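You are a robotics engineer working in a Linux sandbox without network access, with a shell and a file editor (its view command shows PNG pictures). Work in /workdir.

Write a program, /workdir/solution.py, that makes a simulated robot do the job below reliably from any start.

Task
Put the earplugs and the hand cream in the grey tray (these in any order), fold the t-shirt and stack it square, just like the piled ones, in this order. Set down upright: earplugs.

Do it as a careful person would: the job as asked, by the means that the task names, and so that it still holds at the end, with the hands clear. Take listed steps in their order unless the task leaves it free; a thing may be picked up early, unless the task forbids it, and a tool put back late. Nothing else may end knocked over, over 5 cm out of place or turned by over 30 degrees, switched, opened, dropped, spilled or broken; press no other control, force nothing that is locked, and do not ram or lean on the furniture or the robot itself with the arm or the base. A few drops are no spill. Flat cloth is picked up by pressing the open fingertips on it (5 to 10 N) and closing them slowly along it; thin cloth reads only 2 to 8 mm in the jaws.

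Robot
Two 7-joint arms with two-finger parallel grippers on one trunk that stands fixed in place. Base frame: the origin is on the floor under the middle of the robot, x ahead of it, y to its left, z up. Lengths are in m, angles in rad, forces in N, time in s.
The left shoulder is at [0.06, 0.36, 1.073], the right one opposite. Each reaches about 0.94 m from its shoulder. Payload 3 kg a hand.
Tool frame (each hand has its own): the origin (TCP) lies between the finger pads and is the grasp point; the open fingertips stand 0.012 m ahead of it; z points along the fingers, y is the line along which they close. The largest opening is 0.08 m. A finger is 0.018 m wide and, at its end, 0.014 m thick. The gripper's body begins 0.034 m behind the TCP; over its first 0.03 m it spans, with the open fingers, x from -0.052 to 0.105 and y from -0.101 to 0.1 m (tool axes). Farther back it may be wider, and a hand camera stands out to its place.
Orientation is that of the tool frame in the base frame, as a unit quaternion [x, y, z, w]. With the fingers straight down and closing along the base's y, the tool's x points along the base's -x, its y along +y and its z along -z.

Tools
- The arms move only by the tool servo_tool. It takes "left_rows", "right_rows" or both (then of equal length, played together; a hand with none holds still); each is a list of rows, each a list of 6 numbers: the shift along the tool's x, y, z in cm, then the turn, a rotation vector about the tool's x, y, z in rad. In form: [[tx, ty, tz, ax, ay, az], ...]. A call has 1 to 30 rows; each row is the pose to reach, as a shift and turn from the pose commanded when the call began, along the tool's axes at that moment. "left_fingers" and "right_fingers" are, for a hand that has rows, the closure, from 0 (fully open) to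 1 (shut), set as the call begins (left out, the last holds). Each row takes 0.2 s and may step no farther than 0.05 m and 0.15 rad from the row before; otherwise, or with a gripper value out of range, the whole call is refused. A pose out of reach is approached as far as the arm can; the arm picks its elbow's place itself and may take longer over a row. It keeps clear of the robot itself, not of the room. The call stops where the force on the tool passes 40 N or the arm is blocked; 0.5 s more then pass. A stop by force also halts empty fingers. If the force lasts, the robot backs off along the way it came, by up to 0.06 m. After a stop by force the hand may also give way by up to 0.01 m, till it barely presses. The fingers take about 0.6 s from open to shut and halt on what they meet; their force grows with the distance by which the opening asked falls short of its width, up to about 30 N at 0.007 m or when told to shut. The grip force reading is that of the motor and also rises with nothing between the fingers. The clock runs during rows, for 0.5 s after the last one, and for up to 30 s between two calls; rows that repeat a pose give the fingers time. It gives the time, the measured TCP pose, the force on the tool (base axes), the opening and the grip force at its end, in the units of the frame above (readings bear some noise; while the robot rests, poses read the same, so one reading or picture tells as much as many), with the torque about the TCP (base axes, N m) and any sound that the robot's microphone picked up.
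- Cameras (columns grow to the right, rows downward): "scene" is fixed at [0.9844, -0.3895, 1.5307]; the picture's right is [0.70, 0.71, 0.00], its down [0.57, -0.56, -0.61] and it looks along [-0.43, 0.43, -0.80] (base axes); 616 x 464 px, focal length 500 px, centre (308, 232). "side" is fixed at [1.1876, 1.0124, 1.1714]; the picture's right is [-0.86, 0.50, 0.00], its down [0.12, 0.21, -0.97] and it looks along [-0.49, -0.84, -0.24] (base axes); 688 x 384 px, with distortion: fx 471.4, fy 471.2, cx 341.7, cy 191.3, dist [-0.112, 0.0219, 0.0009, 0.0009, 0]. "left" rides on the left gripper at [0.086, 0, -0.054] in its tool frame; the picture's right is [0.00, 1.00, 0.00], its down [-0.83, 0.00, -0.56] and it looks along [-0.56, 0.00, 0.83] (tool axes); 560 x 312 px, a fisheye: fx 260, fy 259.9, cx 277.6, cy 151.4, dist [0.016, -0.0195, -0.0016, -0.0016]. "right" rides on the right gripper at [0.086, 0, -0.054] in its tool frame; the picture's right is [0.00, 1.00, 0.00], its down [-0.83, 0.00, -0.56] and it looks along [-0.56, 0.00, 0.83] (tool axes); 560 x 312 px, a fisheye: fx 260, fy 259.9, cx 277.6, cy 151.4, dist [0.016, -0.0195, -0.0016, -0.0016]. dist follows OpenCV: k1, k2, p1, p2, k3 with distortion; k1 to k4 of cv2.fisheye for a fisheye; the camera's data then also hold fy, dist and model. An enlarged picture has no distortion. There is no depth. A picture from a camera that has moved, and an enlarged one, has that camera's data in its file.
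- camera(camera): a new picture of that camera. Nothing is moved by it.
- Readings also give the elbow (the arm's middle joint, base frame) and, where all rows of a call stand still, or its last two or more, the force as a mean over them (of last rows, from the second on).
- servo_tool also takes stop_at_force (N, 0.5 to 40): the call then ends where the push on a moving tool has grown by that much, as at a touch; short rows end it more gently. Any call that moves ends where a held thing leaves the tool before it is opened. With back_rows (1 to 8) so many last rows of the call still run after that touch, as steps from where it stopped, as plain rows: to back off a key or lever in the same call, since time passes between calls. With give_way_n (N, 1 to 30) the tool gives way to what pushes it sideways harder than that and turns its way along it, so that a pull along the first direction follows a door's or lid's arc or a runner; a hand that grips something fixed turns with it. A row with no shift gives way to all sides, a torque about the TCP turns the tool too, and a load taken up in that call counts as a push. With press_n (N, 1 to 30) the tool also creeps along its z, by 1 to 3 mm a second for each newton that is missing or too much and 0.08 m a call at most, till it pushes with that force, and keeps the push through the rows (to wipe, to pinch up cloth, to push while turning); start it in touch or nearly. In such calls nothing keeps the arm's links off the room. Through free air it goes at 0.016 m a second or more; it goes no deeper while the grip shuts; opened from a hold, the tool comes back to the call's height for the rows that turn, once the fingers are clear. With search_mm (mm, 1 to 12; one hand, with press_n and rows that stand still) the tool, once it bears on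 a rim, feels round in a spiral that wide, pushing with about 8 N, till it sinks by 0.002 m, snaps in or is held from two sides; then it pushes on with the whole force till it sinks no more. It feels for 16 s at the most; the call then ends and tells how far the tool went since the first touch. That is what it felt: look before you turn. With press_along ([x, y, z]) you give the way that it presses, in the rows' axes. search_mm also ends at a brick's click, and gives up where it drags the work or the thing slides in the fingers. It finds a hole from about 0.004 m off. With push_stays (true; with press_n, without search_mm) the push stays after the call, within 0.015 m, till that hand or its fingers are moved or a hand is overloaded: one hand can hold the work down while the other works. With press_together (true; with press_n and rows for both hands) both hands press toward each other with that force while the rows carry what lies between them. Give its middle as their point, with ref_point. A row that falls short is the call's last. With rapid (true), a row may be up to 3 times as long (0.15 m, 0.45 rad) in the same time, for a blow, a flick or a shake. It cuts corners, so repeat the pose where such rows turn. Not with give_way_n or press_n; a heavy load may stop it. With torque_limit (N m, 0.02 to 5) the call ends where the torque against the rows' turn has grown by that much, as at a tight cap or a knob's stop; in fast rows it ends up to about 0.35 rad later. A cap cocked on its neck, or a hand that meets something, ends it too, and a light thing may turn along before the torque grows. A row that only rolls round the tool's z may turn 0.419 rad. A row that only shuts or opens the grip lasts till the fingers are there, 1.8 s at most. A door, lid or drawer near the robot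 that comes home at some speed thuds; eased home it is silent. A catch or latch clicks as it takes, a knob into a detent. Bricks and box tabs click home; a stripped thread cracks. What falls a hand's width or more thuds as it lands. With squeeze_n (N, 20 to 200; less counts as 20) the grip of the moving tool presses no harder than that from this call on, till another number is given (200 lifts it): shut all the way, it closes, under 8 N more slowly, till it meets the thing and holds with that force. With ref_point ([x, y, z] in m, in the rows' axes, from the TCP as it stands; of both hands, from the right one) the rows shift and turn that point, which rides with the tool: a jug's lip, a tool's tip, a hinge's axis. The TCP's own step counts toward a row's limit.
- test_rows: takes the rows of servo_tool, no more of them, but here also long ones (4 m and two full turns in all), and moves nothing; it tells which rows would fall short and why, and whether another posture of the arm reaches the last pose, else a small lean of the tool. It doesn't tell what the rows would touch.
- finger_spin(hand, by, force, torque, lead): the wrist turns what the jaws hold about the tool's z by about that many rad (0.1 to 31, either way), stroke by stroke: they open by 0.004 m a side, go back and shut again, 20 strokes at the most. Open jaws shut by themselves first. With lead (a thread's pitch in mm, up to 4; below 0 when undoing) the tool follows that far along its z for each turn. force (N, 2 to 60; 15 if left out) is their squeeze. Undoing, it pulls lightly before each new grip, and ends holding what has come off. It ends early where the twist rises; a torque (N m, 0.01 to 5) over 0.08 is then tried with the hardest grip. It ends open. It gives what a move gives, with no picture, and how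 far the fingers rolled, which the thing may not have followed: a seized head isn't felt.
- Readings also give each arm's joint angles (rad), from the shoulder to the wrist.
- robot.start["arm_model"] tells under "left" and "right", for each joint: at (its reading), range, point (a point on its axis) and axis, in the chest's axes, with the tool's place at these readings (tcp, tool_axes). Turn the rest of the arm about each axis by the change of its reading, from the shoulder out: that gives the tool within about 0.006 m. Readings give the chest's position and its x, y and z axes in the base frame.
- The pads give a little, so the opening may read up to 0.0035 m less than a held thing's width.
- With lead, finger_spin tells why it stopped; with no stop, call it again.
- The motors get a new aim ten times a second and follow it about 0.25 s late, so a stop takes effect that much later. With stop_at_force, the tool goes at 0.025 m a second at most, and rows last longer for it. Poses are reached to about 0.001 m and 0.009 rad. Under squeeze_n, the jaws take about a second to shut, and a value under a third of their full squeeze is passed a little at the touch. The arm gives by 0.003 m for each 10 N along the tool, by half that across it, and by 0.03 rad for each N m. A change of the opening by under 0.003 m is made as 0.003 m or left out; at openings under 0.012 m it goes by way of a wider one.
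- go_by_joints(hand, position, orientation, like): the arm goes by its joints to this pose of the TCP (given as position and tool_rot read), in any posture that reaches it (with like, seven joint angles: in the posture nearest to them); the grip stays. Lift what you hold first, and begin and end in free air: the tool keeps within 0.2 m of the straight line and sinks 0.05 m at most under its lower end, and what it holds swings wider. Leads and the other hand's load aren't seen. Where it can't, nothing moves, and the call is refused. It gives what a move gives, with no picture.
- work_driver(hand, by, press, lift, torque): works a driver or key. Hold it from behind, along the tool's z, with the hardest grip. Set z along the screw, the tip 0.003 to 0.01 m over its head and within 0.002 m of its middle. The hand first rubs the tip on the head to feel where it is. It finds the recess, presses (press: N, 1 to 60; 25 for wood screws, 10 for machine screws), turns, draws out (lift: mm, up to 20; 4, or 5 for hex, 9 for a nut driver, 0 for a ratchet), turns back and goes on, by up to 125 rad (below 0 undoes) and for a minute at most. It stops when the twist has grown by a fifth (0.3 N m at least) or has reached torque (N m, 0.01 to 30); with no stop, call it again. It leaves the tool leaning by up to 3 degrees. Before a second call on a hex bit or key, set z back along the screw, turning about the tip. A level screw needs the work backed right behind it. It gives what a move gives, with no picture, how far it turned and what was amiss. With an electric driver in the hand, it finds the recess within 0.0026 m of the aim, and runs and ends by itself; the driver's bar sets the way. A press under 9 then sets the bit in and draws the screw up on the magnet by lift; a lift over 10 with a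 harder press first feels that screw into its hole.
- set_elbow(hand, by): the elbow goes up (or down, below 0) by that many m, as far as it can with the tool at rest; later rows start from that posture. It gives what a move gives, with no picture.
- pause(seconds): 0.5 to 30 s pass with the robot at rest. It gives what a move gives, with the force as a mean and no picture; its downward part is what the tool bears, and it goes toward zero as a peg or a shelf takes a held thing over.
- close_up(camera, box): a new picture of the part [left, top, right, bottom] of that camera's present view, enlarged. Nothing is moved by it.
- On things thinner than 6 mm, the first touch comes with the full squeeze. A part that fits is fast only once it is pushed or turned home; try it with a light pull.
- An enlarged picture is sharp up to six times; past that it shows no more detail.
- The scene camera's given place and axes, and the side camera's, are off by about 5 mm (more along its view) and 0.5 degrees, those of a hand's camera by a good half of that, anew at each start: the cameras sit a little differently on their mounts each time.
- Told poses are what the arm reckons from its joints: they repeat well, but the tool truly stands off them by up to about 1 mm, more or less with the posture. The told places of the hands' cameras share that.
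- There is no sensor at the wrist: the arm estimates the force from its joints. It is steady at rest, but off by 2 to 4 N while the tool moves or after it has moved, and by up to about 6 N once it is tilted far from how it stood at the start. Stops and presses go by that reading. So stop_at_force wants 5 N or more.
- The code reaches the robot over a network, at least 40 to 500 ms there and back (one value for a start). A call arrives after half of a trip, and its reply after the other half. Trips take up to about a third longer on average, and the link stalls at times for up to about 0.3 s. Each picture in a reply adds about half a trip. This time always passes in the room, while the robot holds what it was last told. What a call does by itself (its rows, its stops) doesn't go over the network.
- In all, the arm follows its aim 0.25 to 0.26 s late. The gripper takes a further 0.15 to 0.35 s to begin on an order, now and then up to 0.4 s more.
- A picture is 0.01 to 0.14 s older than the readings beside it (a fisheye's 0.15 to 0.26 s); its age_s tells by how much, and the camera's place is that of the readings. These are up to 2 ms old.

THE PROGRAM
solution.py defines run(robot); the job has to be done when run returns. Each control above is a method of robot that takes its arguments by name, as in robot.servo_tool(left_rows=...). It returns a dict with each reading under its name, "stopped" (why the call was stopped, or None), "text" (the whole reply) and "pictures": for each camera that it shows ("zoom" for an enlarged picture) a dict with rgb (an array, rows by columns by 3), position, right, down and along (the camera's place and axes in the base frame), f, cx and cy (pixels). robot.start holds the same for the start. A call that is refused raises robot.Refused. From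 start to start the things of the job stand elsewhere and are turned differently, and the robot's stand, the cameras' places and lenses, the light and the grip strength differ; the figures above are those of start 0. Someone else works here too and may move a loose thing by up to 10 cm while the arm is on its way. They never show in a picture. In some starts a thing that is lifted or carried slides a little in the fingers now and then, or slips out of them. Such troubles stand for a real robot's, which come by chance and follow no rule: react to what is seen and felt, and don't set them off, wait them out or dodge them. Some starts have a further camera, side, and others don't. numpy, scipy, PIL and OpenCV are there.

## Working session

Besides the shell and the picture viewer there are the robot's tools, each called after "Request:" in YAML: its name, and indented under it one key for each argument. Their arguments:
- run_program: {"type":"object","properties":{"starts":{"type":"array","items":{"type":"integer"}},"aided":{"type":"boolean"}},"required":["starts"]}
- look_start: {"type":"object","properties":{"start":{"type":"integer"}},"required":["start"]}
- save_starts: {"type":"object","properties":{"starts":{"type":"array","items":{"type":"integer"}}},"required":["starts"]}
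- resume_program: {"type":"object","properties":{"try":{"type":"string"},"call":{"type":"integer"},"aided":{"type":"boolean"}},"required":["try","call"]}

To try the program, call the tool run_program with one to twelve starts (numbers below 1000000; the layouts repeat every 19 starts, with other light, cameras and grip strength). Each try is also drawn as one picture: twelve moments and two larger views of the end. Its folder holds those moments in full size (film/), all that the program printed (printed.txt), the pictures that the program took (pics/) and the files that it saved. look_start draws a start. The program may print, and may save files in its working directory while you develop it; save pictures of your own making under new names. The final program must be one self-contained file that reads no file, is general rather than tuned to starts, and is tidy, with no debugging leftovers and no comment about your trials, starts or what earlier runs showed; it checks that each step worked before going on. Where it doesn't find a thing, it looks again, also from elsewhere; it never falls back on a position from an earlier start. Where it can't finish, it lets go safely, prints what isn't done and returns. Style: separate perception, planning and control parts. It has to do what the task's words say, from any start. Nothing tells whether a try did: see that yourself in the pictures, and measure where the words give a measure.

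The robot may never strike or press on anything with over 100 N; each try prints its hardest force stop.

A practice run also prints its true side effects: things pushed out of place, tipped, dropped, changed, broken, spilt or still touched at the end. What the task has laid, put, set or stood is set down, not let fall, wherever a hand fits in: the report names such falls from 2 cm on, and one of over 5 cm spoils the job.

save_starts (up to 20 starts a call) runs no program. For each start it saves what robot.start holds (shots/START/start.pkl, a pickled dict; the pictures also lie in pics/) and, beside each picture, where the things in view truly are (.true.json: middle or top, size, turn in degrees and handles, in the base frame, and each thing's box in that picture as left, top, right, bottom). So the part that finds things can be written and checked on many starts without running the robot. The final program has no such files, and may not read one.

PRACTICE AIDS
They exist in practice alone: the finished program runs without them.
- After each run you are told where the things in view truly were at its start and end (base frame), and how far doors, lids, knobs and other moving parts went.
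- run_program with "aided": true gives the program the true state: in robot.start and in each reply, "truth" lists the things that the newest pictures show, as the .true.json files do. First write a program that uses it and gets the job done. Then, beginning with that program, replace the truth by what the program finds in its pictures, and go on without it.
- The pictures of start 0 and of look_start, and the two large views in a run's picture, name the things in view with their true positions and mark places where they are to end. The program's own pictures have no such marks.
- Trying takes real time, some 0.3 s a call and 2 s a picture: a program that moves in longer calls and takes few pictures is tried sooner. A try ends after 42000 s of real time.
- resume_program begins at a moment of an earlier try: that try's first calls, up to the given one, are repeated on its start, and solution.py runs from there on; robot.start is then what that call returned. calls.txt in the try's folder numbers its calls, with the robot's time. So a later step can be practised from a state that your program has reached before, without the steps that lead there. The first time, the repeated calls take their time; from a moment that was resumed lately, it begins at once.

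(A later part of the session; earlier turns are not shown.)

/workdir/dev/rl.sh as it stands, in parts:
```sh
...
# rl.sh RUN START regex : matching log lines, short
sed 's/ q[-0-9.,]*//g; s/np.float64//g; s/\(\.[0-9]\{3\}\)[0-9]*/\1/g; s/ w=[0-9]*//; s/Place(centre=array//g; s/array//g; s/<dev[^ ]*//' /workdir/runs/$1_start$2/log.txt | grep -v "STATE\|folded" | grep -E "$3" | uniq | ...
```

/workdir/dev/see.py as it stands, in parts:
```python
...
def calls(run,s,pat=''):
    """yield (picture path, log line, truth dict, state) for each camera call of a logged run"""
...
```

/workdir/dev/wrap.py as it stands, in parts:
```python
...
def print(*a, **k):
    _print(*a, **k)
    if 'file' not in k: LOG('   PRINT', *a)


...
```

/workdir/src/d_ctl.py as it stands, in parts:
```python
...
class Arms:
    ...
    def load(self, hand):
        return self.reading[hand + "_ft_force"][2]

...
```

Request:
run_program:
  starts: [212,213,214,215,216,217,218,219,220,221,222,223]
  aided: true

```text
start 212: the program ran to its end; ended at 444 s after 207 calls; force stops 0; side effects: none; picture: runs/080_start212/film.png
truly, at the start (base frame, m): earplugs middle [0.603, -0.047, 0.763], turned -114.0 degrees; grey tray top [0.799, 0.187, 0.744], turned -117.0 degrees; hand cream middle [0.71, 0.01, 0.755], turned 18.0 degrees; work t-shirt middle [0.79, -0.291, 0.757], its own corners (two of the hem, then the upper outer ends) [[0.758, -0.438, 0.742], [0.78, -0.432, 0.741], [0.596, -0.231, 0.741], [0.687, -0.324, 0.746]], the middle of its top edge [0.854, -0.038, 0.746], 32% lying open; grey tray middle [0.799, 0.187, 0.752], turned -117.0 degrees
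truly, at the end (base frame, m): earplugs middle [0.838, 0.166, 0.767], turned -111.0 degrees; grey tray top [0.797, 0.183, 0.744], turned -116.0 degrees; hand cream middle [0.779, 0.186, 0.759], turned -23.0 degrees; work t-shirt middle [0.81, -0.708, 0.792], its own corners (two of the hem, then the upper outer ends) [[0.966, -0.691, 0.781], [0.955, -0.718, 0.78], [0.812, -0.649, 0.79], [0.873, -0.737, 0.786]], the middle of its top edge [0.983, -0.686, 0.791], 26% lying open; grey tray middle [0.797, 0.183, 0.752], turned -116.0 degrees; folded work t-shirt middle [0.819, -0.707, 0.769], turned -83.0 degrees; folded work t-shirt middle [0.828, -0.708, 0.749], turned -87.0 degrees

start 213: the program ran to its end; ended at 481 s after 214 calls; force stops 0; side effects: none; picture: runs/080_start213/film.png
truly, at the start (base frame, m): earplugs middle [0.665, 0.151, 0.763], turned -108.0 degrees; grey tray top [0.677, 0.341, 0.744], turned -81.0 degrees; hand cream middle [0.786, 0.206, 0.755], turned -165.0 degrees; work t-shirt middle [0.79, -0.141, 0.757], its own corners (two of the hem, then the upper outer ends) [[0.758, -0.288, 0.742], [0.78, -0.282, 0.741], [0.596, -0.081, 0.741], [0.687, -0.174, 0.746]], the middle of its top edge [0.854, 0.112, 0.746], 32% lying open; grey tray middle [0.677, 0.341, 0.752], turned -81.0 degrees
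truly, at the end (base frame, m): earplugs middle [0.722, 0.332, 0.767], turned -114.0 degrees; grey tray top [0.676, 0.336, 0.744], turned -81.0 degrees; hand cream middle [0.66, 0.333, 0.759], turned -170.0 degrees; work t-shirt middle [0.803, -0.592, 0.792], its own corners (two of the hem, then the upper outer ends) [[0.96, -0.574, 0.781], [0.945, -0.593, 0.784], [0.825, -0.524, 0.788], [0.83, -0.658, 0.78]], the middle of its top edge [0.974, -0.584, 0.788], 26% lying open; grey tray middle [0.676, 0.336, 0.752], turned -81.0 degrees; folded work t-shirt middle [0.827, -0.588, 0.769], turned -90.0 degrees; folded work t-shirt middle [0.834, -0.597, 0.749], turned -93.0 degrees

start 214: the program ran to its end; ended at 357 s after 194 calls; force stops 0; side effects: none; picture: runs/080_start214/film.png
truly, at the start (base frame, m): earplugs middle [0.615, 0.191, 0.763], turned -97.0 degrees; grey tray top [0.741, 0.364, 0.744], turned -64.0 degrees; hand cream middle [0.7, 0.216, 0.755], turned -97.0 degrees; work t-shirt middle [0.79, -0.141, 0.757], its own corners (two of the hem, then the upper outer ends) [[0.758, -0.288, 0.742], [0.78, -0.282, 0.741], [0.596, -0.081, 0.741], [0.687, -0.174, 0.746]], the middle of its top edge [0.854, 0.112, 0.746], 32% lying open; grey tray middle [0.741, 0.364, 0.752], turned -64.0 degrees
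truly, at the end (base frame, m): earplugs middle [0.771, 0.373, 0.767], turned -101.0 degrees; grey tray top [0.739, 0.357, 0.744], turned -64.0 degrees; hand cream middle [0.719, 0.347, 0.759], turned -131.0 degrees; work t-shirt middle [0.797, -0.579, 0.791], its own corners (two of the hem, then the upper outer ends) [[0.968, -0.597, 0.781], [0.93, -0.631, 0.78], [0.826, -0.532, 0.789], [0.823, -0.648, 0.78]], the middle of its top edge [0.97, -0.613, 0.787], 27% lying open; grey tray middle [0.739, 0.357, 0.752], turned -64.0 degrees; folded work t-shirt middle [0.806, -0.581, 0.769], turned -102.0 degrees; folded work t-shirt middle [0.808, -0.586, 0.749], turned -105.0 degrees

start 215: the program ran to its end; ended at 476 s after 212 calls; force stops 0; side effects: none; picture: runs/080_start215/film.png
truly, at the start (base frame, m): earplugs middle [0.629, -0.076, 0.763], turned 23.0 degrees; grey tray top [0.709, 0.187, 0.744], turned -104.0 degrees; hand cream middle [0.687, 0.001, 0.755], turned 177.0 degrees; work t-shirt middle [0.79, -0.291, 0.757], its own corners (two of the hem, then the upper outer ends) [[0.758, -0.438, 0.742], [0.78, -0.432, 0.741], [0.596, -0.231, 0.741], [0.687, -0.324, 0.746]], the middle of its top edge [0.854, -0.038, 0.746], 32% lying open; grey tray middle [0.709, 0.187, 0.752], turned -104.0 degrees
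truly, at the end (base frame, m): earplugs middle [0.744, 0.172, 0.767], turned 24.0 degrees; grey tray top [0.705, 0.183, 0.744], turned -103.0 degrees; hand cream middle [0.687, 0.185, 0.759], turned 148.0 degrees; work t-shirt middle [0.792, -0.719, 0.791], its own corners (two of the hem, then the upper outer ends) [[0.942, -0.734, 0.781], [0.933, -0.736, 0.786], [0.814, -0.653, 0.789], [0.837, -0.776, 0.79]], the middle of its top edge [0.967, -0.72, 0.781], 26% lying open; grey tray middle [0.705, 0.183, 0.752], turned -103.0 degrees; folded work t-shirt middle [0.806, -0.719, 0.769], turned -90.0 degrees; folded work t-shirt middle [0.813, -0.728, 0.749], turned -93.0 degrees

start 216: the program ran to its end; ended at 464 s after 220 calls; force stops 0; side effects: none; picture: runs/080_start216/film.png
truly, at the start (base frame, m): earplugs middle [0.607, 0.073, 0.763], turned 159.0 degrees; grey tray top [0.708, 0.238, 0.744], turned -92.0 degrees; hand cream middle [0.619, -0.01, 0.755], turned -116.0 degrees; work t-shirt middle [0.79, -0.241, 0.757], its own corners (two of the hem, then the upper outer ends) [[0.758, -0.388, 0.742], [0.78, -0.382, 0.741], [0.596, -0.181, 0.741], [0.687, -0.274, 0.746]], the middle of its top edge [0.854, 0.012, 0.746], 32% lying open; grey tray middle [0.708, 0.238, 0.752], turned -92.0 degrees
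truly, at the end (base frame, m): earplugs middle [0.749, 0.238, 0.767], turned 157.0 degrees; grey tray top [0.706, 0.241, 0.744], turned -92.0 degrees; hand cream middle [0.68, 0.261, 0.759], turned -120.0 degrees; work t-shirt middle [0.795, -0.669, 0.791], its own corners (two of the hem, then the upper outer ends) [[0.94, -0.61, 0.781], [0.928, -0.652, 0.782], [0.807, -0.607, 0.793], [0.853, -0.719, 0.78]], the middle of its top edge [0.968, -0.625, 0.781], 28% lying open; grey tray middle [0.706, 0.241, 0.752], turned -92.0 degrees; folded work t-shirt middle [0.801, -0.665, 0.769], turned -77.0 degrees; folded work t-shirt middle [0.806, -0.662, 0.749], turned -81.0 degrees
An attempt to move the hand cream failed: a move was stopped: stopped in row 17 (left hand): the held thing left the tool; the commanded pose is now the measured one.
An attempt to move the hand cream failed: a move was stopped: stopped in row 7 (left hand): the held thing left the tool; the commanded pose is now the measured one.

start 217: the program ran to its end; ended at 443 s after 207 calls; force stops 0; side effects: none; picture: runs/080_start217/film.png
truly, at the start (base frame, m): earplugs middle [0.728, 0.065, 0.763], turned 14.0 degrees; grey tray top [0.764, 0.245, 0.744], turned -97.0 degrees; hand cream middle [0.634, 0.041, 0.755], turned 178.0 degrees; work t-shirt middle [0.79, -0.241, 0.757], its own corners (two of the hem, then the upper outer ends) [[0.758, -0.388, 0.742], [0.78, -0.382, 0.741], [0.596, -0.181, 0.741], [0.687, -0.274, 0.746]], the middle of its top edge [0.854, 0.012, 0.746], 32% lying open; grey tray middle [0.764, 0.245, 0.752], turned -97.0 degrees
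truly, at the end (base frame, m): earplugs middle [0.801, 0.231, 0.767], turned 50.0 degrees; grey tray top [0.765, 0.239, 0.744], turned -97.0 degrees; hand cream middle [0.741, 0.239, 0.759], turned -160.0 degrees; work t-shirt middle [0.796, -0.668, 0.791], its own corners (two of the hem, then the upper outer ends) [[0.945, -0.656, 0.781], [0.945, -0.671, 0.781], [0.808, -0.602, 0.793], [0.849, -0.72, 0.781]], the middle of its top edge [0.969, -0.645, 0.781], 27% lying open; grey tray middle [0.765, 0.239, 0.752], turned -97.0 degrees; folded work t-shirt middle [0.818, -0.667, 0.769], turned -83.0 degrees; folded work t-shirt middle [0.824, -0.668, 0.749], turned -86.0 degrees

start 218: the program ran to its end; ended at 480 s after 227 calls; force stops 0; side effects: none; picture: runs/080_start218/film.png
truly, at the start (base frame, m): earplugs middle [0.639, -0.041, 0.763], turned 42.0 degrees; grey tray top [0.81, 0.223, 0.744], turned -118.0 degrees; hand cream middle [0.771, 0.093, 0.755], turned -168.0 degrees; work t-shirt middle [0.79, -0.291, 0.757], its own corners (two of the hem, then the upper outer ends) [[0.758, -0.438, 0.742], [0.78, -0.432, 0.741], [0.596, -0.231, 0.741], [0.687, -0.324, 0.746]], the middle of its top edge [0.854, -0.038, 0.746], 32% lying open; grey tray middle [0.81, 0.223, 0.752], turned -118.0 degrees
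truly, at the end (base frame, m): earplugs middle [0.841, 0.192, 0.767], turned 44.0 degrees; grey tray top [0.806, 0.216, 0.744], turned -118.0 degrees; hand cream middle [0.784, 0.221, 0.759], turned -161.0 degrees; work t-shirt middle [0.803, -0.715, 0.793], its own corners (two of the hem, then the upper outer ends) [[0.942, -0.734, 0.781], [0.958, -0.746, 0.792], [0.823, -0.672, 0.796], [0.845, -0.763, 0.786]], the middle of its top edge [0.976, -0.717, 0.782], 26% lying open; grey tray middle [0.806, 0.216, 0.752], turned -118.0 degrees; folded work t-shirt middle [0.823, -0.722, 0.769], turned -89.0 degrees
An attempt to move the hand cream failed: it is no longer where it was.

start 219: the program ran to its end; ended at 520 s after 232 calls; force stops 0; side effects: none; picture: runs/080_start219/film.png
truly, at the start (base frame, m): earplugs middle [0.613, 0.059, 0.763], turned 1.0 degrees; grey tray top [0.754, 0.183, 0.744], turned -96.0 degrees; hand cream middle [0.765, 0.05, 0.755], turned 58.0 degrees; work t-shirt middle [0.79, -0.291, 0.757], its own corners (two of the hem, then the upper outer ends) [[0.758, -0.438, 0.742], [0.78, -0.432, 0.741], [0.596, -0.231, 0.741], [0.687, -0.324, 0.746]], the middle of its top edge [0.854, -0.038, 0.746], 32% lying open; grey tray middle [0.754, 0.183, 0.752], turned -96.0 degrees
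truly, at the end (base frame, m): earplugs middle [0.79, 0.173, 0.767], turned -4.0 degrees; grey tray top [0.75, 0.178, 0.744], turned -96.0 degrees; hand cream middle [0.73, 0.178, 0.759], turned 46.0 degrees; work t-shirt middle [0.791, -0.716, 0.791], its own corners (two of the hem, then the upper outer ends) [[0.948, -0.707, 0.781], [0.924, -0.74, 0.78], [0.796, -0.674, 0.794], [0.844, -0.783, 0.78]], the middle of its top edge [0.968, -0.721, 0.784], 27% lying open; grey tray middle [0.75, 0.178, 0.752], turned -96.0 degrees; folded work t-shirt middle [0.806, -0.715, 0.769], turned -92.0 degrees; folded work t-shirt middle [0.813, -0.726, 0.749], turned -95.0 degrees
An attempt to move the hand cream failed: a move was stopped: stopped in row 5 (left hand): the held thing left the tool; the commanded pose is now the measured one.

start 220: the program ran to its end; ended at 413 s after 207 calls; force stops 0; side effects: none; picture: runs/080_start220/film.png
truly, at the start (base frame, m): earplugs middle [0.61, 0.093, 0.763], turned 175.0 degrees; grey tray top [0.767, 0.255, 0.744], turned -93.0 degrees; hand cream middle [0.782, 0.097, 0.755], turned -66.0 degrees; work t-shirt middle [0.79, -0.241, 0.757], its own corners (two of the hem, then the upper outer ends) [[0.758, -0.388, 0.742], [0.78, -0.382, 0.741], [0.596, -0.181, 0.741], [0.687, -0.274, 0.746]], the middle of its top edge [0.854, 0.012, 0.746], 32% lying open; grey tray middle [0.767, 0.255, 0.752], turned -93.0 degrees
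truly, at the end (base frame, m): earplugs middle [0.807, 0.248, 0.767], turned 172.0 degrees; grey tray top [0.766, 0.252, 0.744], turned -93.0 degrees; hand cream middle [0.745, 0.251, 0.759], turned -69.0 degrees; work t-shirt middle [0.816, -0.659, 0.792], its own corners (two of the hem, then the upper outer ends) [[0.968, -0.671, 0.781], [0.958, -0.695, 0.78], [0.839, -0.607, 0.788], [0.852, -0.726, 0.787]], the middle of its top edge [0.987, -0.672, 0.781], 26% lying open; grey tray middle [0.766, 0.252, 0.752], turned -93.0 degrees; folded work t-shirt middle [0.829, -0.654, 0.769], turned -94.0 degrees; folded work t-shirt middle [0.835, -0.667, 0.749], turned -97.0 degrees

start 221: the program ran to its end; ended at 518 s after 226 calls; force stops 0; side effects: none; picture: runs/080_start221/film.png
truly, at the start (base frame, m): earplugs middle [0.597, 0.07, 0.763], turned -34.0 degrees; grey tray top [0.658, 0.227, 0.744], turned -78.0 degrees; hand cream middle [0.678, 0.067, 0.755], turned 160.0 degrees; work t-shirt middle [0.79, -0.241, 0.757], its own corners (two of the hem, then the upper outer ends) [[0.758, -0.388, 0.742], [0.78, -0.382, 0.741], [0.596, -0.181, 0.741], [0.687, -0.274, 0.746]], the middle of its top edge [0.854, 0.012, 0.746], 32% lying open; grey tray middle [0.658, 0.227, 0.752], turned -78.0 degrees
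truly, at the end (base frame, m): earplugs middle [0.699, 0.232, 0.767], turned -37.0 degrees; grey tray top [0.656, 0.223, 0.744], turned -78.0 degrees; hand cream middle [0.639, 0.219, 0.759], turned 126.0 degrees; work t-shirt middle [0.825, -0.644, 0.791], its own corners (two of the hem, then the upper outer ends) [[0.947, -0.661, 0.781], [0.981, -0.68, 0.781], [0.864, -0.575, 0.789], [0.868, -0.709, 0.78]], the middle of its top edge [1.004, -0.643, 0.781], 27% lying open; grey tray middle [0.656, 0.223, 0.752], turned -78.0 degrees; folded work t-shirt middle [0.839, -0.648, 0.769], turned -89.0 degrees

start 222: the program ran to its end; ended at 463 s after 223 calls; force stops 0; side effects: none; picture: runs/080_start222/film.png
truly, at the start (base frame, m): earplugs middle [0.586, 0.101, 0.763], turned -82.0 degrees; grey tray top [0.814, 0.237, 0.744], turned -72.0 degrees; hand cream middle [0.797, 0.098, 0.755], turned 12.0 degrees; work t-shirt middle [0.79, -0.241, 0.757], its own corners (two of the hem, then the upper outer ends) [[0.758, -0.388, 0.742], [0.78, -0.382, 0.741], [0.596, -0.181, 0.741], [0.687, -0.274, 0.746]], the middle of its top edge [0.854, 0.012, 0.746], 32% lying open; grey tray middle [0.814, 0.237, 0.752], turned -72.0 degrees
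truly, at the end (base frame, m): earplugs middle [0.853, 0.248, 0.767], turned -79.0 degrees; grey tray top [0.813, 0.233, 0.744], turned -72.0 degrees; hand cream middle [0.795, 0.227, 0.759], turned 14.0 degrees; work t-shirt middle [0.784, -0.667, 0.791], its own corners (two of the hem, then the upper outer ends) [[0.924, -0.707, 0.78], [0.916, -0.723, 0.781], [0.814, -0.615, 0.789], [0.821, -0.738, 0.78]], the middle of its top edge [0.957, -0.7, 0.783], 27% lying open; grey tray middle [0.813, 0.233, 0.752], turned -72.0 degrees; folded work t-shirt middle [0.806, -0.668, 0.769], turned -103.0 degrees; folded work t-shirt middle [0.808, -0.673, 0.749], turned -106.0 degrees

start 223: the program ran to its end; ended at 433 s after 213 calls; force stops 0; side effects: none; picture: runs/080_start223/film.png
truly, at the start (base frame, m): earplugs middle [0.6, 0.01, 0.763], turned 109.0 degrees; grey tray top [0.784, 0.215, 0.744], turned -112.0 degrees; hand cream middle [0.687, 0.074, 0.755], turned -47.0 degrees; work t-shirt middle [0.79, -0.291, 0.757], its own corners (two of the hem, then the upper outer ends) [[0.758, -0.438, 0.742], [0.78, -0.432, 0.741], [0.596, -0.231, 0.741], [0.687, -0.324, 0.746]], the middle of its top edge [0.854, -0.038, 0.746], 32% lying open; grey tray middle [0.784, 0.215, 0.752], turned -112.0 degrees
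truly, at the end (base frame, m): earplugs middle [0.818, 0.197, 0.767], turned 102.0 degrees; grey tray top [0.78, 0.213, 0.744], turned -111.0 degrees; hand cream middle [0.764, 0.217, 0.759], turned -53.0 degrees; work t-shirt middle [0.795, -0.737, 0.792], its own corners (two of the hem, then the upper outer ends) [[0.935, -0.717, 0.781], [0.954, -0.766, 0.785], [0.824, -0.679, 0.796], [0.815, -0.781, 0.78]], the middle of its top edge [0.964, -0.733, 0.785], 27% lying open; grey tray middle [0.78, 0.213, 0.752], turned -111.0 degrees; folded work t-shirt middle [0.817, -0.734, 0.769], turned -88.0 degrees; folded work t-shirt middle [0.824, -0.74, 0.749], turned -91.0 degrees
```

```bash
cd /workdir; python3 dev/cor.py 080 | cut -c1-130; python3 dev/sk.py 080 | cut -c1-150; R=0.0015 C=6 python3 dev/pv.py 080 212,213,214,215,216,217,218,219,220,221,222,223 "lies_square,0.80" 0,1
```

```text
212 LT  15.6, 13.6 RT  14.5,-12.8 LB -16.8, 11.6 RB -17.3,-12.5 neck 16.5,+0.1 h 3.8 | hem 0.575 w 48 p-n 18.9 | 5
213 LT  13.2, 13.5 RT  14.5,-11.8 LB -16.8, 11.2 RB -16.8,-14.2 neck 14.7,+0.4 h 4.1 | hem 0.568 w 48 p-n 18.5 | 9
214 LT  16.3, 12.4 RT  15.0,-12.9 LB -16.6, 11.5 RB -17.4,-13.1 neck 16.7,+0.3 h 4.1 | hem 0.585 w 49 p-n 19.1 | 5
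215 LT  15.8, 13.3 RT  13.5,-13.3 LB -17.1, 11.8 RB -17.0,-12.9 neck 16.1,-0.1 h 4.0 | hem 0.592 w 48 p-n 18.6 | 9
216 LT  16.4, 13.2 RT  16.1,-13.1 LB -15.3, 12.3 RB -16.7,-13.7 neck 17.2,+0.1 h 3.7 | hem 0.595 w 46 p-n 19.3 | 5
217 LT  13.9, 14.4 RT  13.9,-12.9 LB -16.4, 12.2 RB -18.0,-13.4 neck 15.3,+0.3 h 3.9 | hem 0.578 w 46 p-n 18.7 | 9
218 LT  13.6, 14.2 RT  14.1,-11.9 LB -17.8, 12.1 RB -17.5,-11.2 neck 15.3,+0.2 h 4.2 | hem 0.597 w 46 p-n 18.5 | 5
219 LT  14.8, 14.1 RT  14.6,-12.9 LB -17.5, 12.3 RB -17.0,-13.4 neck 16.2,-0.0 h 4.5 | hem 0.582 w 46 p-n 18.3 | 9
220 LT  15.9, 12.7 RT  14.6,-13.3 LB -17.2, 11.8 RB -17.0,-13.6 neck 15.9,-0.7 h 3.7 | hem 0.592 w 46 p-n 19.2 | 5
221 LT  15.6, 13.5 RT  14.6,-13.0 LB -17.6, 13.5 RB -16.9,-12.1 neck 16.5,+0.2 h 3.9 | hem 0.616,0.596 w 48 p-n 18.8 | 9
222 LT  14.6, 13.5 RT  14.5,-12.1 LB -16.8, 11.6 RB -17.7,-13.3 neck 15.4,+0.3 h 3.8 | hem 0.589 w 46 p-n 19.0 | 5
223 LT  14.4, 12.1 RT  15.2,-13.0 LB -16.5, 11.6 RB -16.6,-13.7 neck 14.7,-0.4 h 4.4 | hem 0.586 w 46 p-n 16.7 | 9
av LT  15.0, 13.4 RT  14.6,-12.7 LB -16.9, 12.0 RB -17.1,-13.1 neck 15.9,+0.1 h 4.0
sd LT   1.0,  0.7 RT   0.6,  0.5 LB   0.6,  0.6 RB   0.4,  0.8 neck  0.8,+0.3 h 0.2
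212 tilt -0.8 print -1.6,+1.1 neck -0.1 hem0 14.8,-0.1 hem1 13.4,-2.6 | mid -1.8 logo-mid -1.3 fold-mid +0.8 hemoff -1.0 len0 32.0 L 3.4,4.4 R 6.8
213 tilt +4.1 print -2.4,+0.3 neck +0.0 hem0 13.6,+1.0 hem1 12.1,-0.7 | mid -1.4 logo-mid -6.8 fold-mid +0.8 hemoff +0.2 len0 32.3 L 6.6 R 3.9,6.6
214 tilt +2.1 print -2.1,+1.3 neck +0.0 hem0 16.3,+1.8 hem1 13.2,-2.3 | mid +1.0 logo-mid -0.1 fold-mid +1.9 hemoff +0.0 len0 33.0 L 3.6 R 6.6
215 tilt -1.6 print -1.9,+1.3 neck +0.2 hem0 13.7,-1.3 hem1 12.8,-1.5 | mid -0.9 logo-mid +0.4 fold-mid +1.9 hemoff -0.8 len0 31.8 L 6.3 R 4.3,7.9
216 tilt +0.8 print -0.7,+0.8 neck -0.4 hem0 15.0,+2.2 hem1 13.1,-2.0 | mid +0.2 logo-mid -5.1 fold-mid +1.1 hemoff -1.4 len0 32.4 L 7.0 R 7.0
217 tilt +0.8 print -2.3,+0.3 neck -0.3 hem0 13.1,-0.8 hem1 13.0,-2.2 | mid -0.4 logo-mid +1.1 fold-mid +1.4 hemoff -2.0 len0 31.6 L 4.9 R 7.6
218 tilt +2.9 print -1.8,+1.4 neck -0.1 hem0 12.1,-1.3 hem1 13.7,-3.1 | mid -3.2 logo-mid +4.2 fold-mid +4.8 hemoff +0.5 len0 31.2 L 3.9 R 4.8,6.9
219 tilt +2.9 print -1.9,+0.9 neck -0.2 hem0 14.1,+1.3 hem1 11.9,-2.0 | mid +0.3 logo-mid +1.6 fold-mid -0.6 hemoff -0.5 len0 32.0 L 5.4 R 5.1,6.7
220 tilt +2.5 print -1.8,+0.9 neck -0.6 hem0 14.0,-0.4 hem1 13.1,-2.9 | mid -0.5 logo-mid -2.3 fold-mid +1.5 hemoff -0.7 len0 32.0 L 6.3 R 4.2,6.3
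221 tilt +4.9 print -1.1,+1.6 neck +0.3 hem0 10.8,-1.3 hem1 14.3,-3.4 | mid -3.7 logo-mid -8.4 fold-mid +1.8 hemoff -2.2 len0 30.9 L 6.2 R 5.0,7.0
222 tilt +1.8 print -2.1,+0.9 neck -0.5 hem0 12.8,-1.6 hem1 12.4,-3.3 | mid -0.0 logo-mid +0.7 fold-mid +0.3 hemoff -0.7 len0 32.3 L 6.2 R 4.1,5.9
223 tilt +1.5 print -2.4,+0.6 neck -0.5 hem0 12.0,+1.3 hem1 13.7,-3.7 | mid -4.3 logo-mid -1.1 fold-mid +4.7 hemoff +0.4 len0 24.9 L 5.4 R 7.8
[ 1.844 13.545  0.949 -1.23  -1.433  1.683 -0.681 31.373  5.517  6.925]
[1.776 1.441 0.388 1.624 3.533 1.518 0.836 2.01  1.06  0.57 ]
[[ 1.   -0.4   0.08 -0.24 -0.39  0.02  0.1  -0.    0.08 -0.44]
 [-0.4   1.   -0.1   0.78  0.12 -0.43  0.15  0.53 -0.19 -0.24]
 [ 0.08 -0.1   1.   -0.18  0.02  0.2  -0.1   0.17 -0.25 -0.09]]
```

View /workdir/v/o.png

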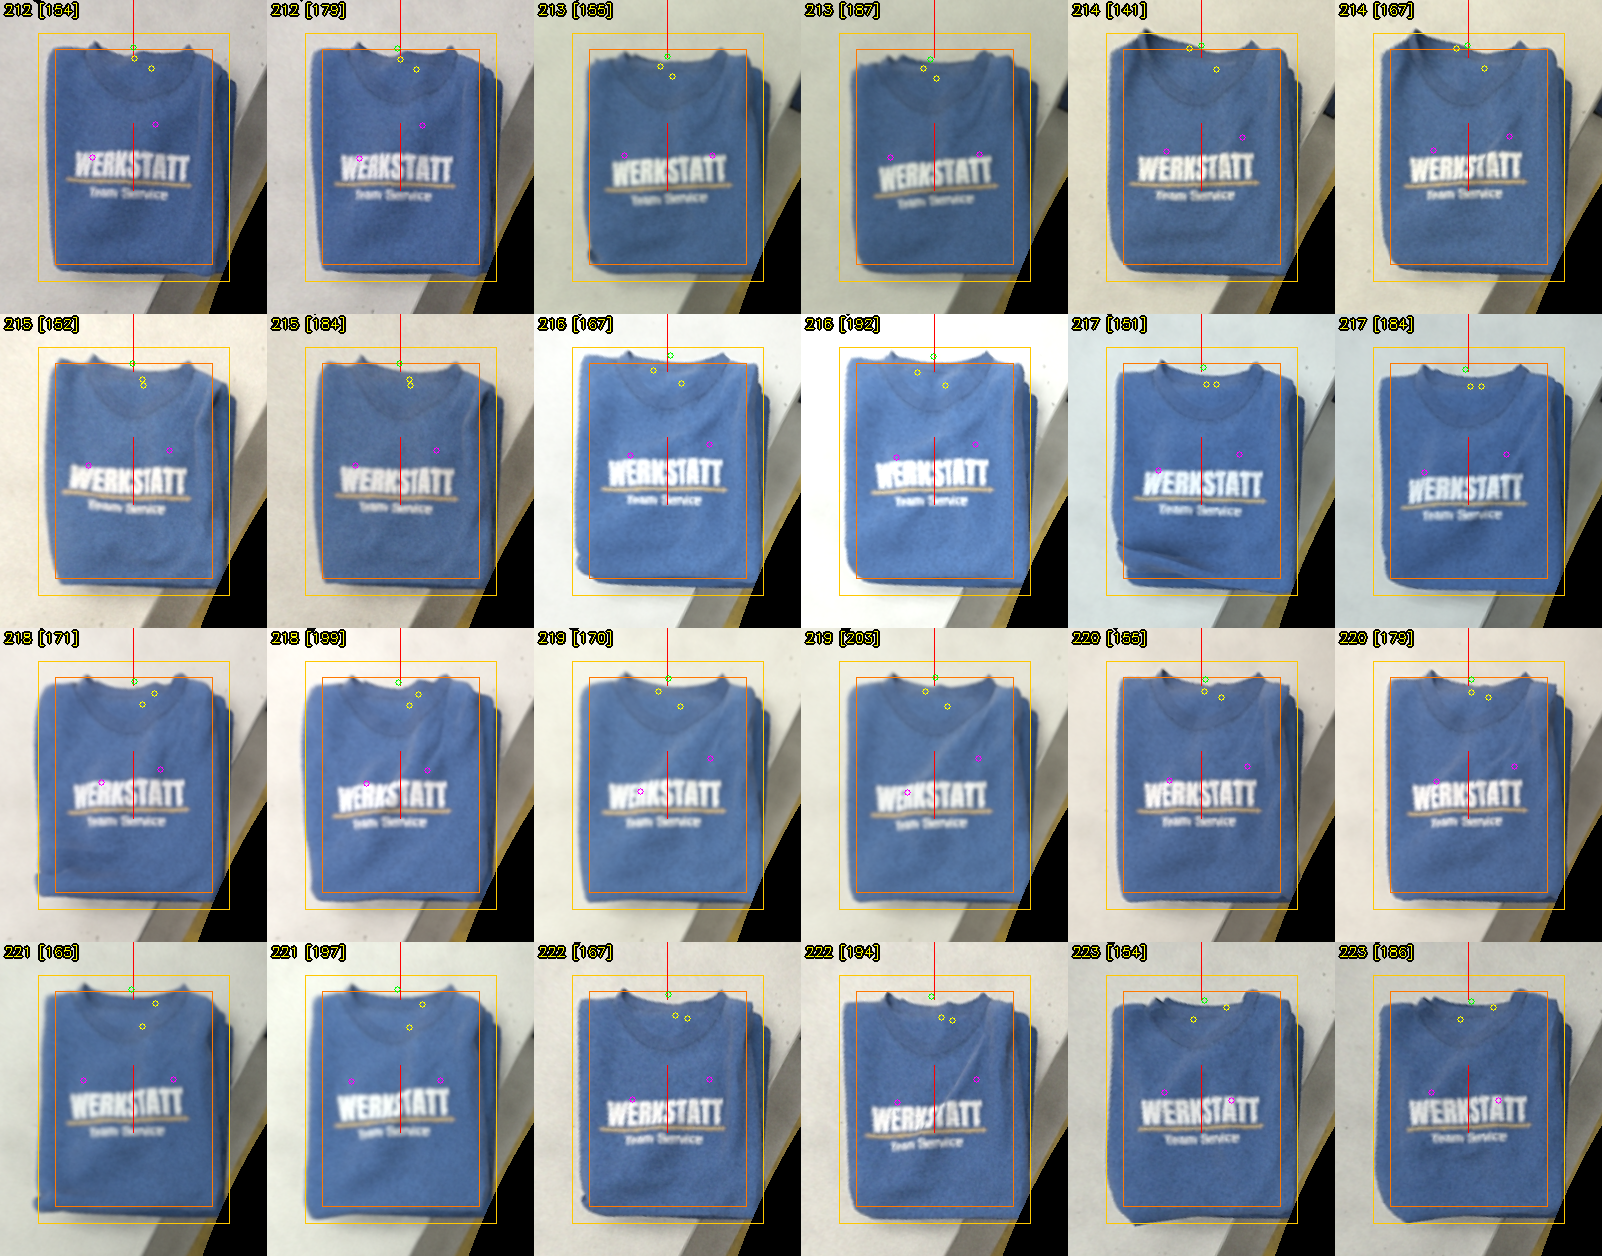

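```bash
cd /workdir && python3 dev/uv.py 080 223,214,218,213,221,222 -1; cp v/o.png v/o1.png; python3 - <<'EOF'
import glob
for d in sorted(glob.glob('/workdir/runs/071_*')):
    L=[l.split() for l in open(d+'/calls.txt')]
    c=[i for i,l in enumerate(L) if l[-1]=='camera']
    g=[b-a for a,b in zip(c,c[1:]) if b-a>20][-1]
    print(d[-3:],g,end=' | ')
print()
for d in sorted(glob.glob('/workdir/runs/070_*')):
    L=[l.split() for l in open(d+'/calls.txt')]
    c=[i for i,l in enumerate(L) if l[-1]=='camera']
    g=[b-a for a,b in zip(c,c[1:]) if b-a>20][-1]
    print(d[-3:],g,end=' | ')
EOF
echo; R=0.0012 C=4 python3 dev/pv.py 080 212,213,214,215,216,217,218,219,220,221,222,223 "return_pile,0.795" -1; grep -n "pinch\|hang_out\|lay_sh" runs/080_start223/log.txt | sed -n 18,45p | cut -c1-210 | sed 's/ q[-0-9.,]*//g; s/ w=[0-9]*//'
```

```text
200 26 | 201 26 | 202 25 | 203 27 | 204 26 | 205 31 | 206 25 | 207 25 | 208 25 | 209 27 | 210 25 | 211 25 | 
181 24 | 182 26 | 183 26 | 185 24 | 186 25 | 187 27 | 188 25 | 189 26 | 190 25 | 191 26 | 192 25 | 197 29 | 
153:[98] approach<pinch<pinch 4 t=190.3 | r 0.687,-0.170,0.757 F-1,0,-0 o44.1 g0
154:[99] touch_down<pinch<pinch 3 t=191.5 | r 0.688,-0.169,0.755 F-2,-2,9 o44.1 g0
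155:[100] set_fingers<pinch<pinch 1 t=197.2 | r 0.689,-0.169,0.755 F-1,-1,9 o4.2 g8
156:[101] pinch<pinch<take_edge 3 t=198.4 | r 0.687,-0.169,0.769 F0,-1,-4 o3.3 g6
165:[107] swing<lay_shoulders<fold_in_half 2 t=211.4 | l 0.743,0.228,0.900 F0,0,1 o3.6 g29 | r 0.742,-0.139,0.900 F-0,1,-2 o3.0 g5
166:[108] swing<lay_shoulders<fold_in_half 5 t=213.0 | l 0.657,0.228,0.765 F1,1,1 o3.6 g29 | r 0.657,-0.137,0.765 F-0,-1,-2 o3.0 g5
167:[109] set_fingers<release<lay_shoulders 1 t=218.7 | l 0.657,0.228,0.764 F0,1,2 o40.5 g0 | r 0.657,-0.138,0.765 F-0,-1,-2 o39.9 g0
168:[110] release<lay_shoulders<fold_in_half 2 t=219.7 | l 0.657,0.228,0.844 F1,0,-1 o40.5 g0 | r 0.656,-0.138,0.845 F0,-1,-4 o40.2 g0
169:[111] approach<drag<hang_out 14 t=223.1 | l 0.823,0.195,0.766 F2,1,1 o40.5 g0 | r 0.823,-0.126,0.766 F-1,-1,0 o39.9 g0
170:[112] touch_down<drag<hang_out 3 t=224.3 | l 0.824,0.196,0.761 F1,0,1 o40.5 g0 | r 0.825,-0.125,0.762 F-2,-0,3 o39.9 g0
171:[113] touch_down<drag<hang_out 3 t=225.5 | l 0.826,0.196,0.759 F-1,2,4 o40.5 g0 | r 0.826,-0.125,0.762 F-2,0,5 o40.2 g0
172:[114] drag<hang_out<fold_in_half 25 t=231.2 | l 0.812,0.195,0.759 F0,0,4 o40.5 g0 | r 0.811,-0.125,0.762 F-2,-1,2 o40.2 g0
173:[115] rise<drag<hang_out 2 t=232.3 | l 0.812,0.196,0.836 F2,0,-2 o40.5 g0 | r 0.811,-0.126,0.839 F1,-0,-1 o40.2 g0
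209:[136] approach<pinch<pinch 4 t=270.5 | l 0.871,0.169,0.764 F1,2,0 o50.1 g0
210:[137] touch_down<pinch<pinch 3 t=271.8 | l 0.875,0.168,0.759 F-2,1,5 o50.1 g0
211:[138] touch_down<pinch<pinch 3 t=273.0 | l 0.876,0.168,0.759 F-3,2,10 o50.1 g0
212:[139] set_fingers<pinch<pinch 1 t=278.6 | l 0.876,0.168,0.759 F1,1,10 o5.4 g8
215:[142] approach<pinch<pinch 4 t=283.2 | r 0.619,0.176,0.763 F-1,-2,-0 o49.8 g0
216:[143] touch_down<pinch<pinch 3 t=284.4 | r 0.622,0.178,0.759 F-3,-1,6 o49.8 g0
217:[144] touch_down<pinch<pinch 3 t=285.7 | r 0.623,0.178,0.759 F-3,-1,8 o49.8 g0
218:[145] set_fingers<pinch<pinch 1 t=291.3 | r 0.624,0.178,0.759 F-2,-3,9 o7.8 g14
```

View /workdir/v/o1.png

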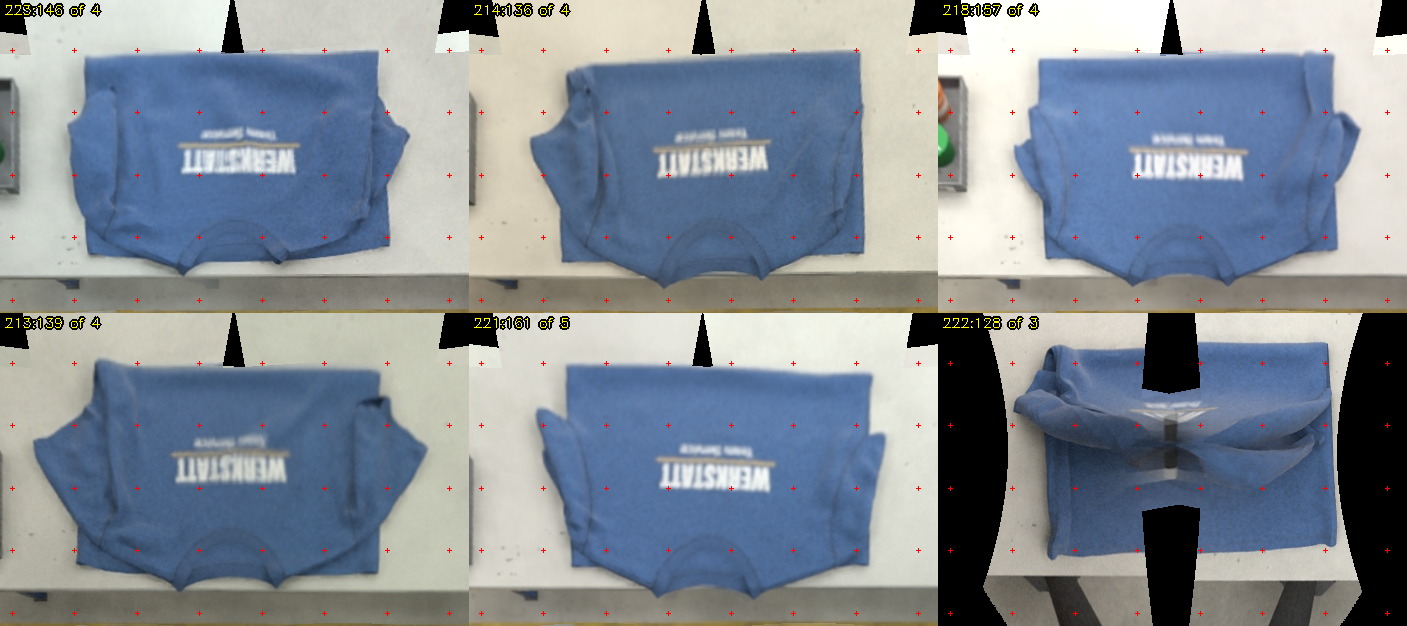

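View /workdir/v/o.png

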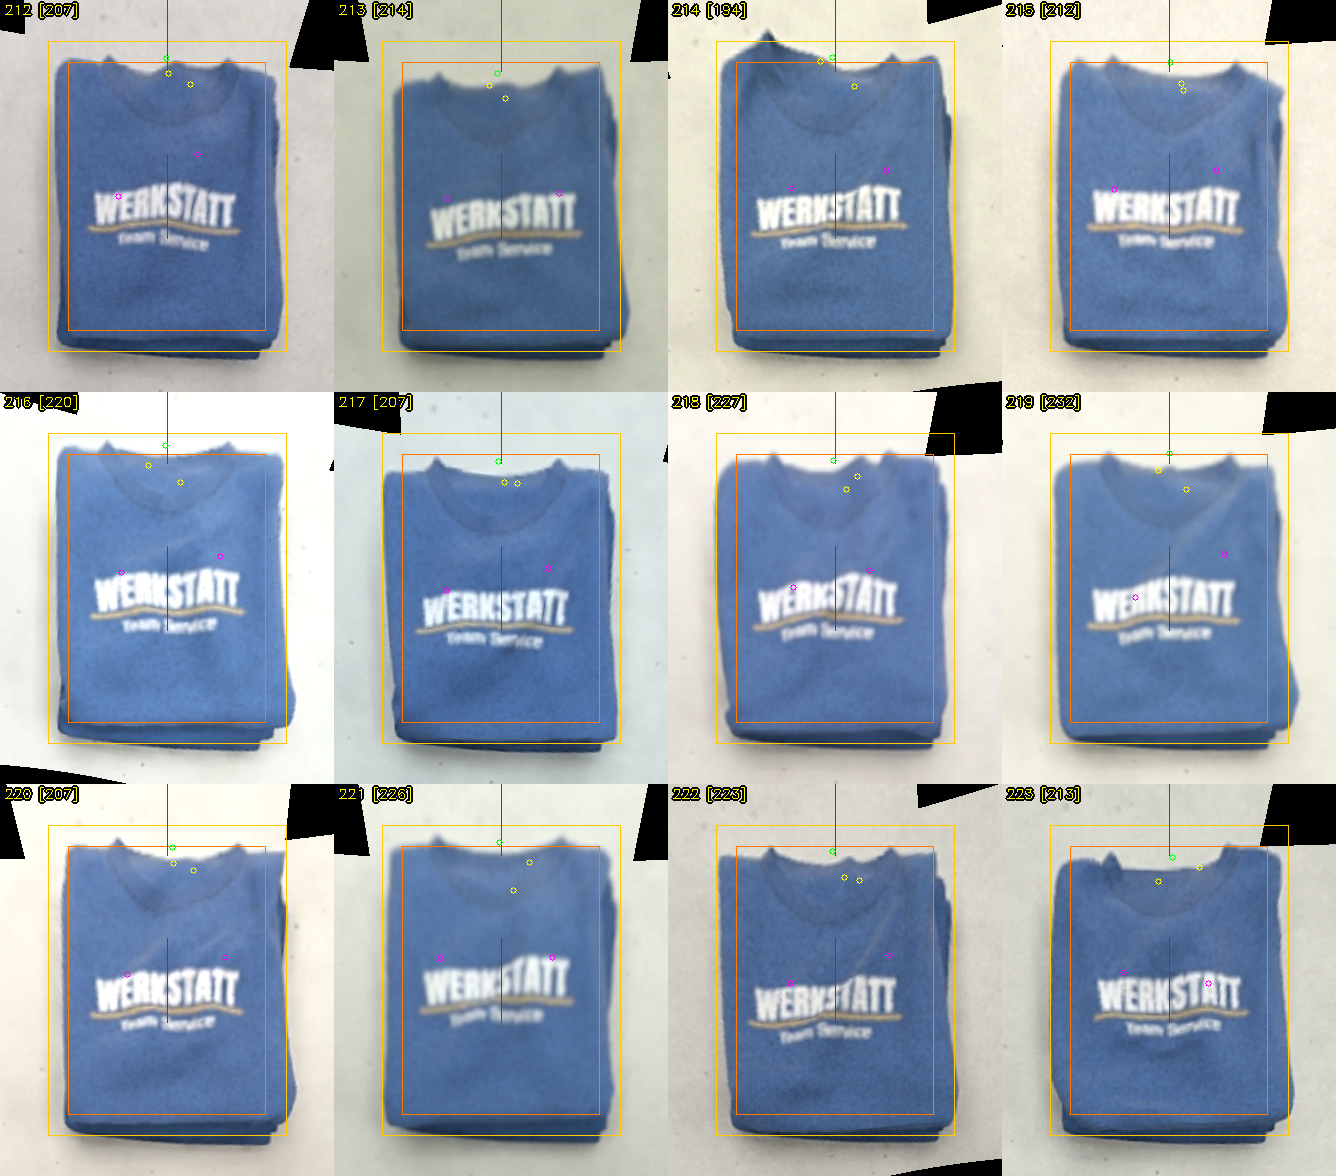

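```bash
cd /workdir && cat > dev/sc.py <<'EOF'
import sys,glob,json,cv2,numpy as np
ims=[]
for s in sys.argv[2].split(','):
    for f in sorted(glob.glob(f'/workdir/runs/{sys.argv[1]}_start{s}/pics/*_scene.png'))[1:]:
        d=json.load(open(f[:-3]+'json')); q=(np.array([0.64,-0.43,0.79])-d['position'])@np.array([d['right'],d['down'],d['along']]).T
        u,v,r=d['cx']+d['f']*q[0]/q[2],d['cy']+d['f']*q[1]/q[2],d['f']*0.24/q[2]; k=190/r
        im=cv2.warpAffine(cv2.imread(f),np.array([[k,0,190-k*u],[0,k,140-k*v]]),(380,280),flags=cv2.INTER_CUBIC)
        cv2.putText(im,s,(4,14),0,0.5,(0,0,255),1); ims.append(im)
ims+=[0*ims[0]]*(-len(ims)%4)
cv2.imwrite('/workdir/v/m.png',np.vstack([np.hstack(ims[k:k+4]) for k in range(0,len(ims),4)]))
EOF
python3 dev/sc.py 080 212,214,217,218,219,220,222,223; for s in 212 213 214 215 216 217 218 219 220 221 222 223; do echo -n "$s "; sed -n '/STATE fold_onto_pile/,$p' runs/080_start$s/log.txt | grep -o "top 0.[0-9]*" | uniq | head -2| tr '\n' ' '; echo; done
```

```text
212 top 0.819 top 0.817 
213 top 0.826 top 0.819 
214 top 0.823 top 0.822 
215 top 0.819 
216 top 0.832 top 0.816 
217 top 0.834 top 0.817 
218 top 0.849 top 0.821 
219 top 0.824 
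220 top 0.822 top 0.819 
221 top 0.837 top 0.818 
222 top 0.831 top 0.822 
223 top 0.834 top 0.818 
```

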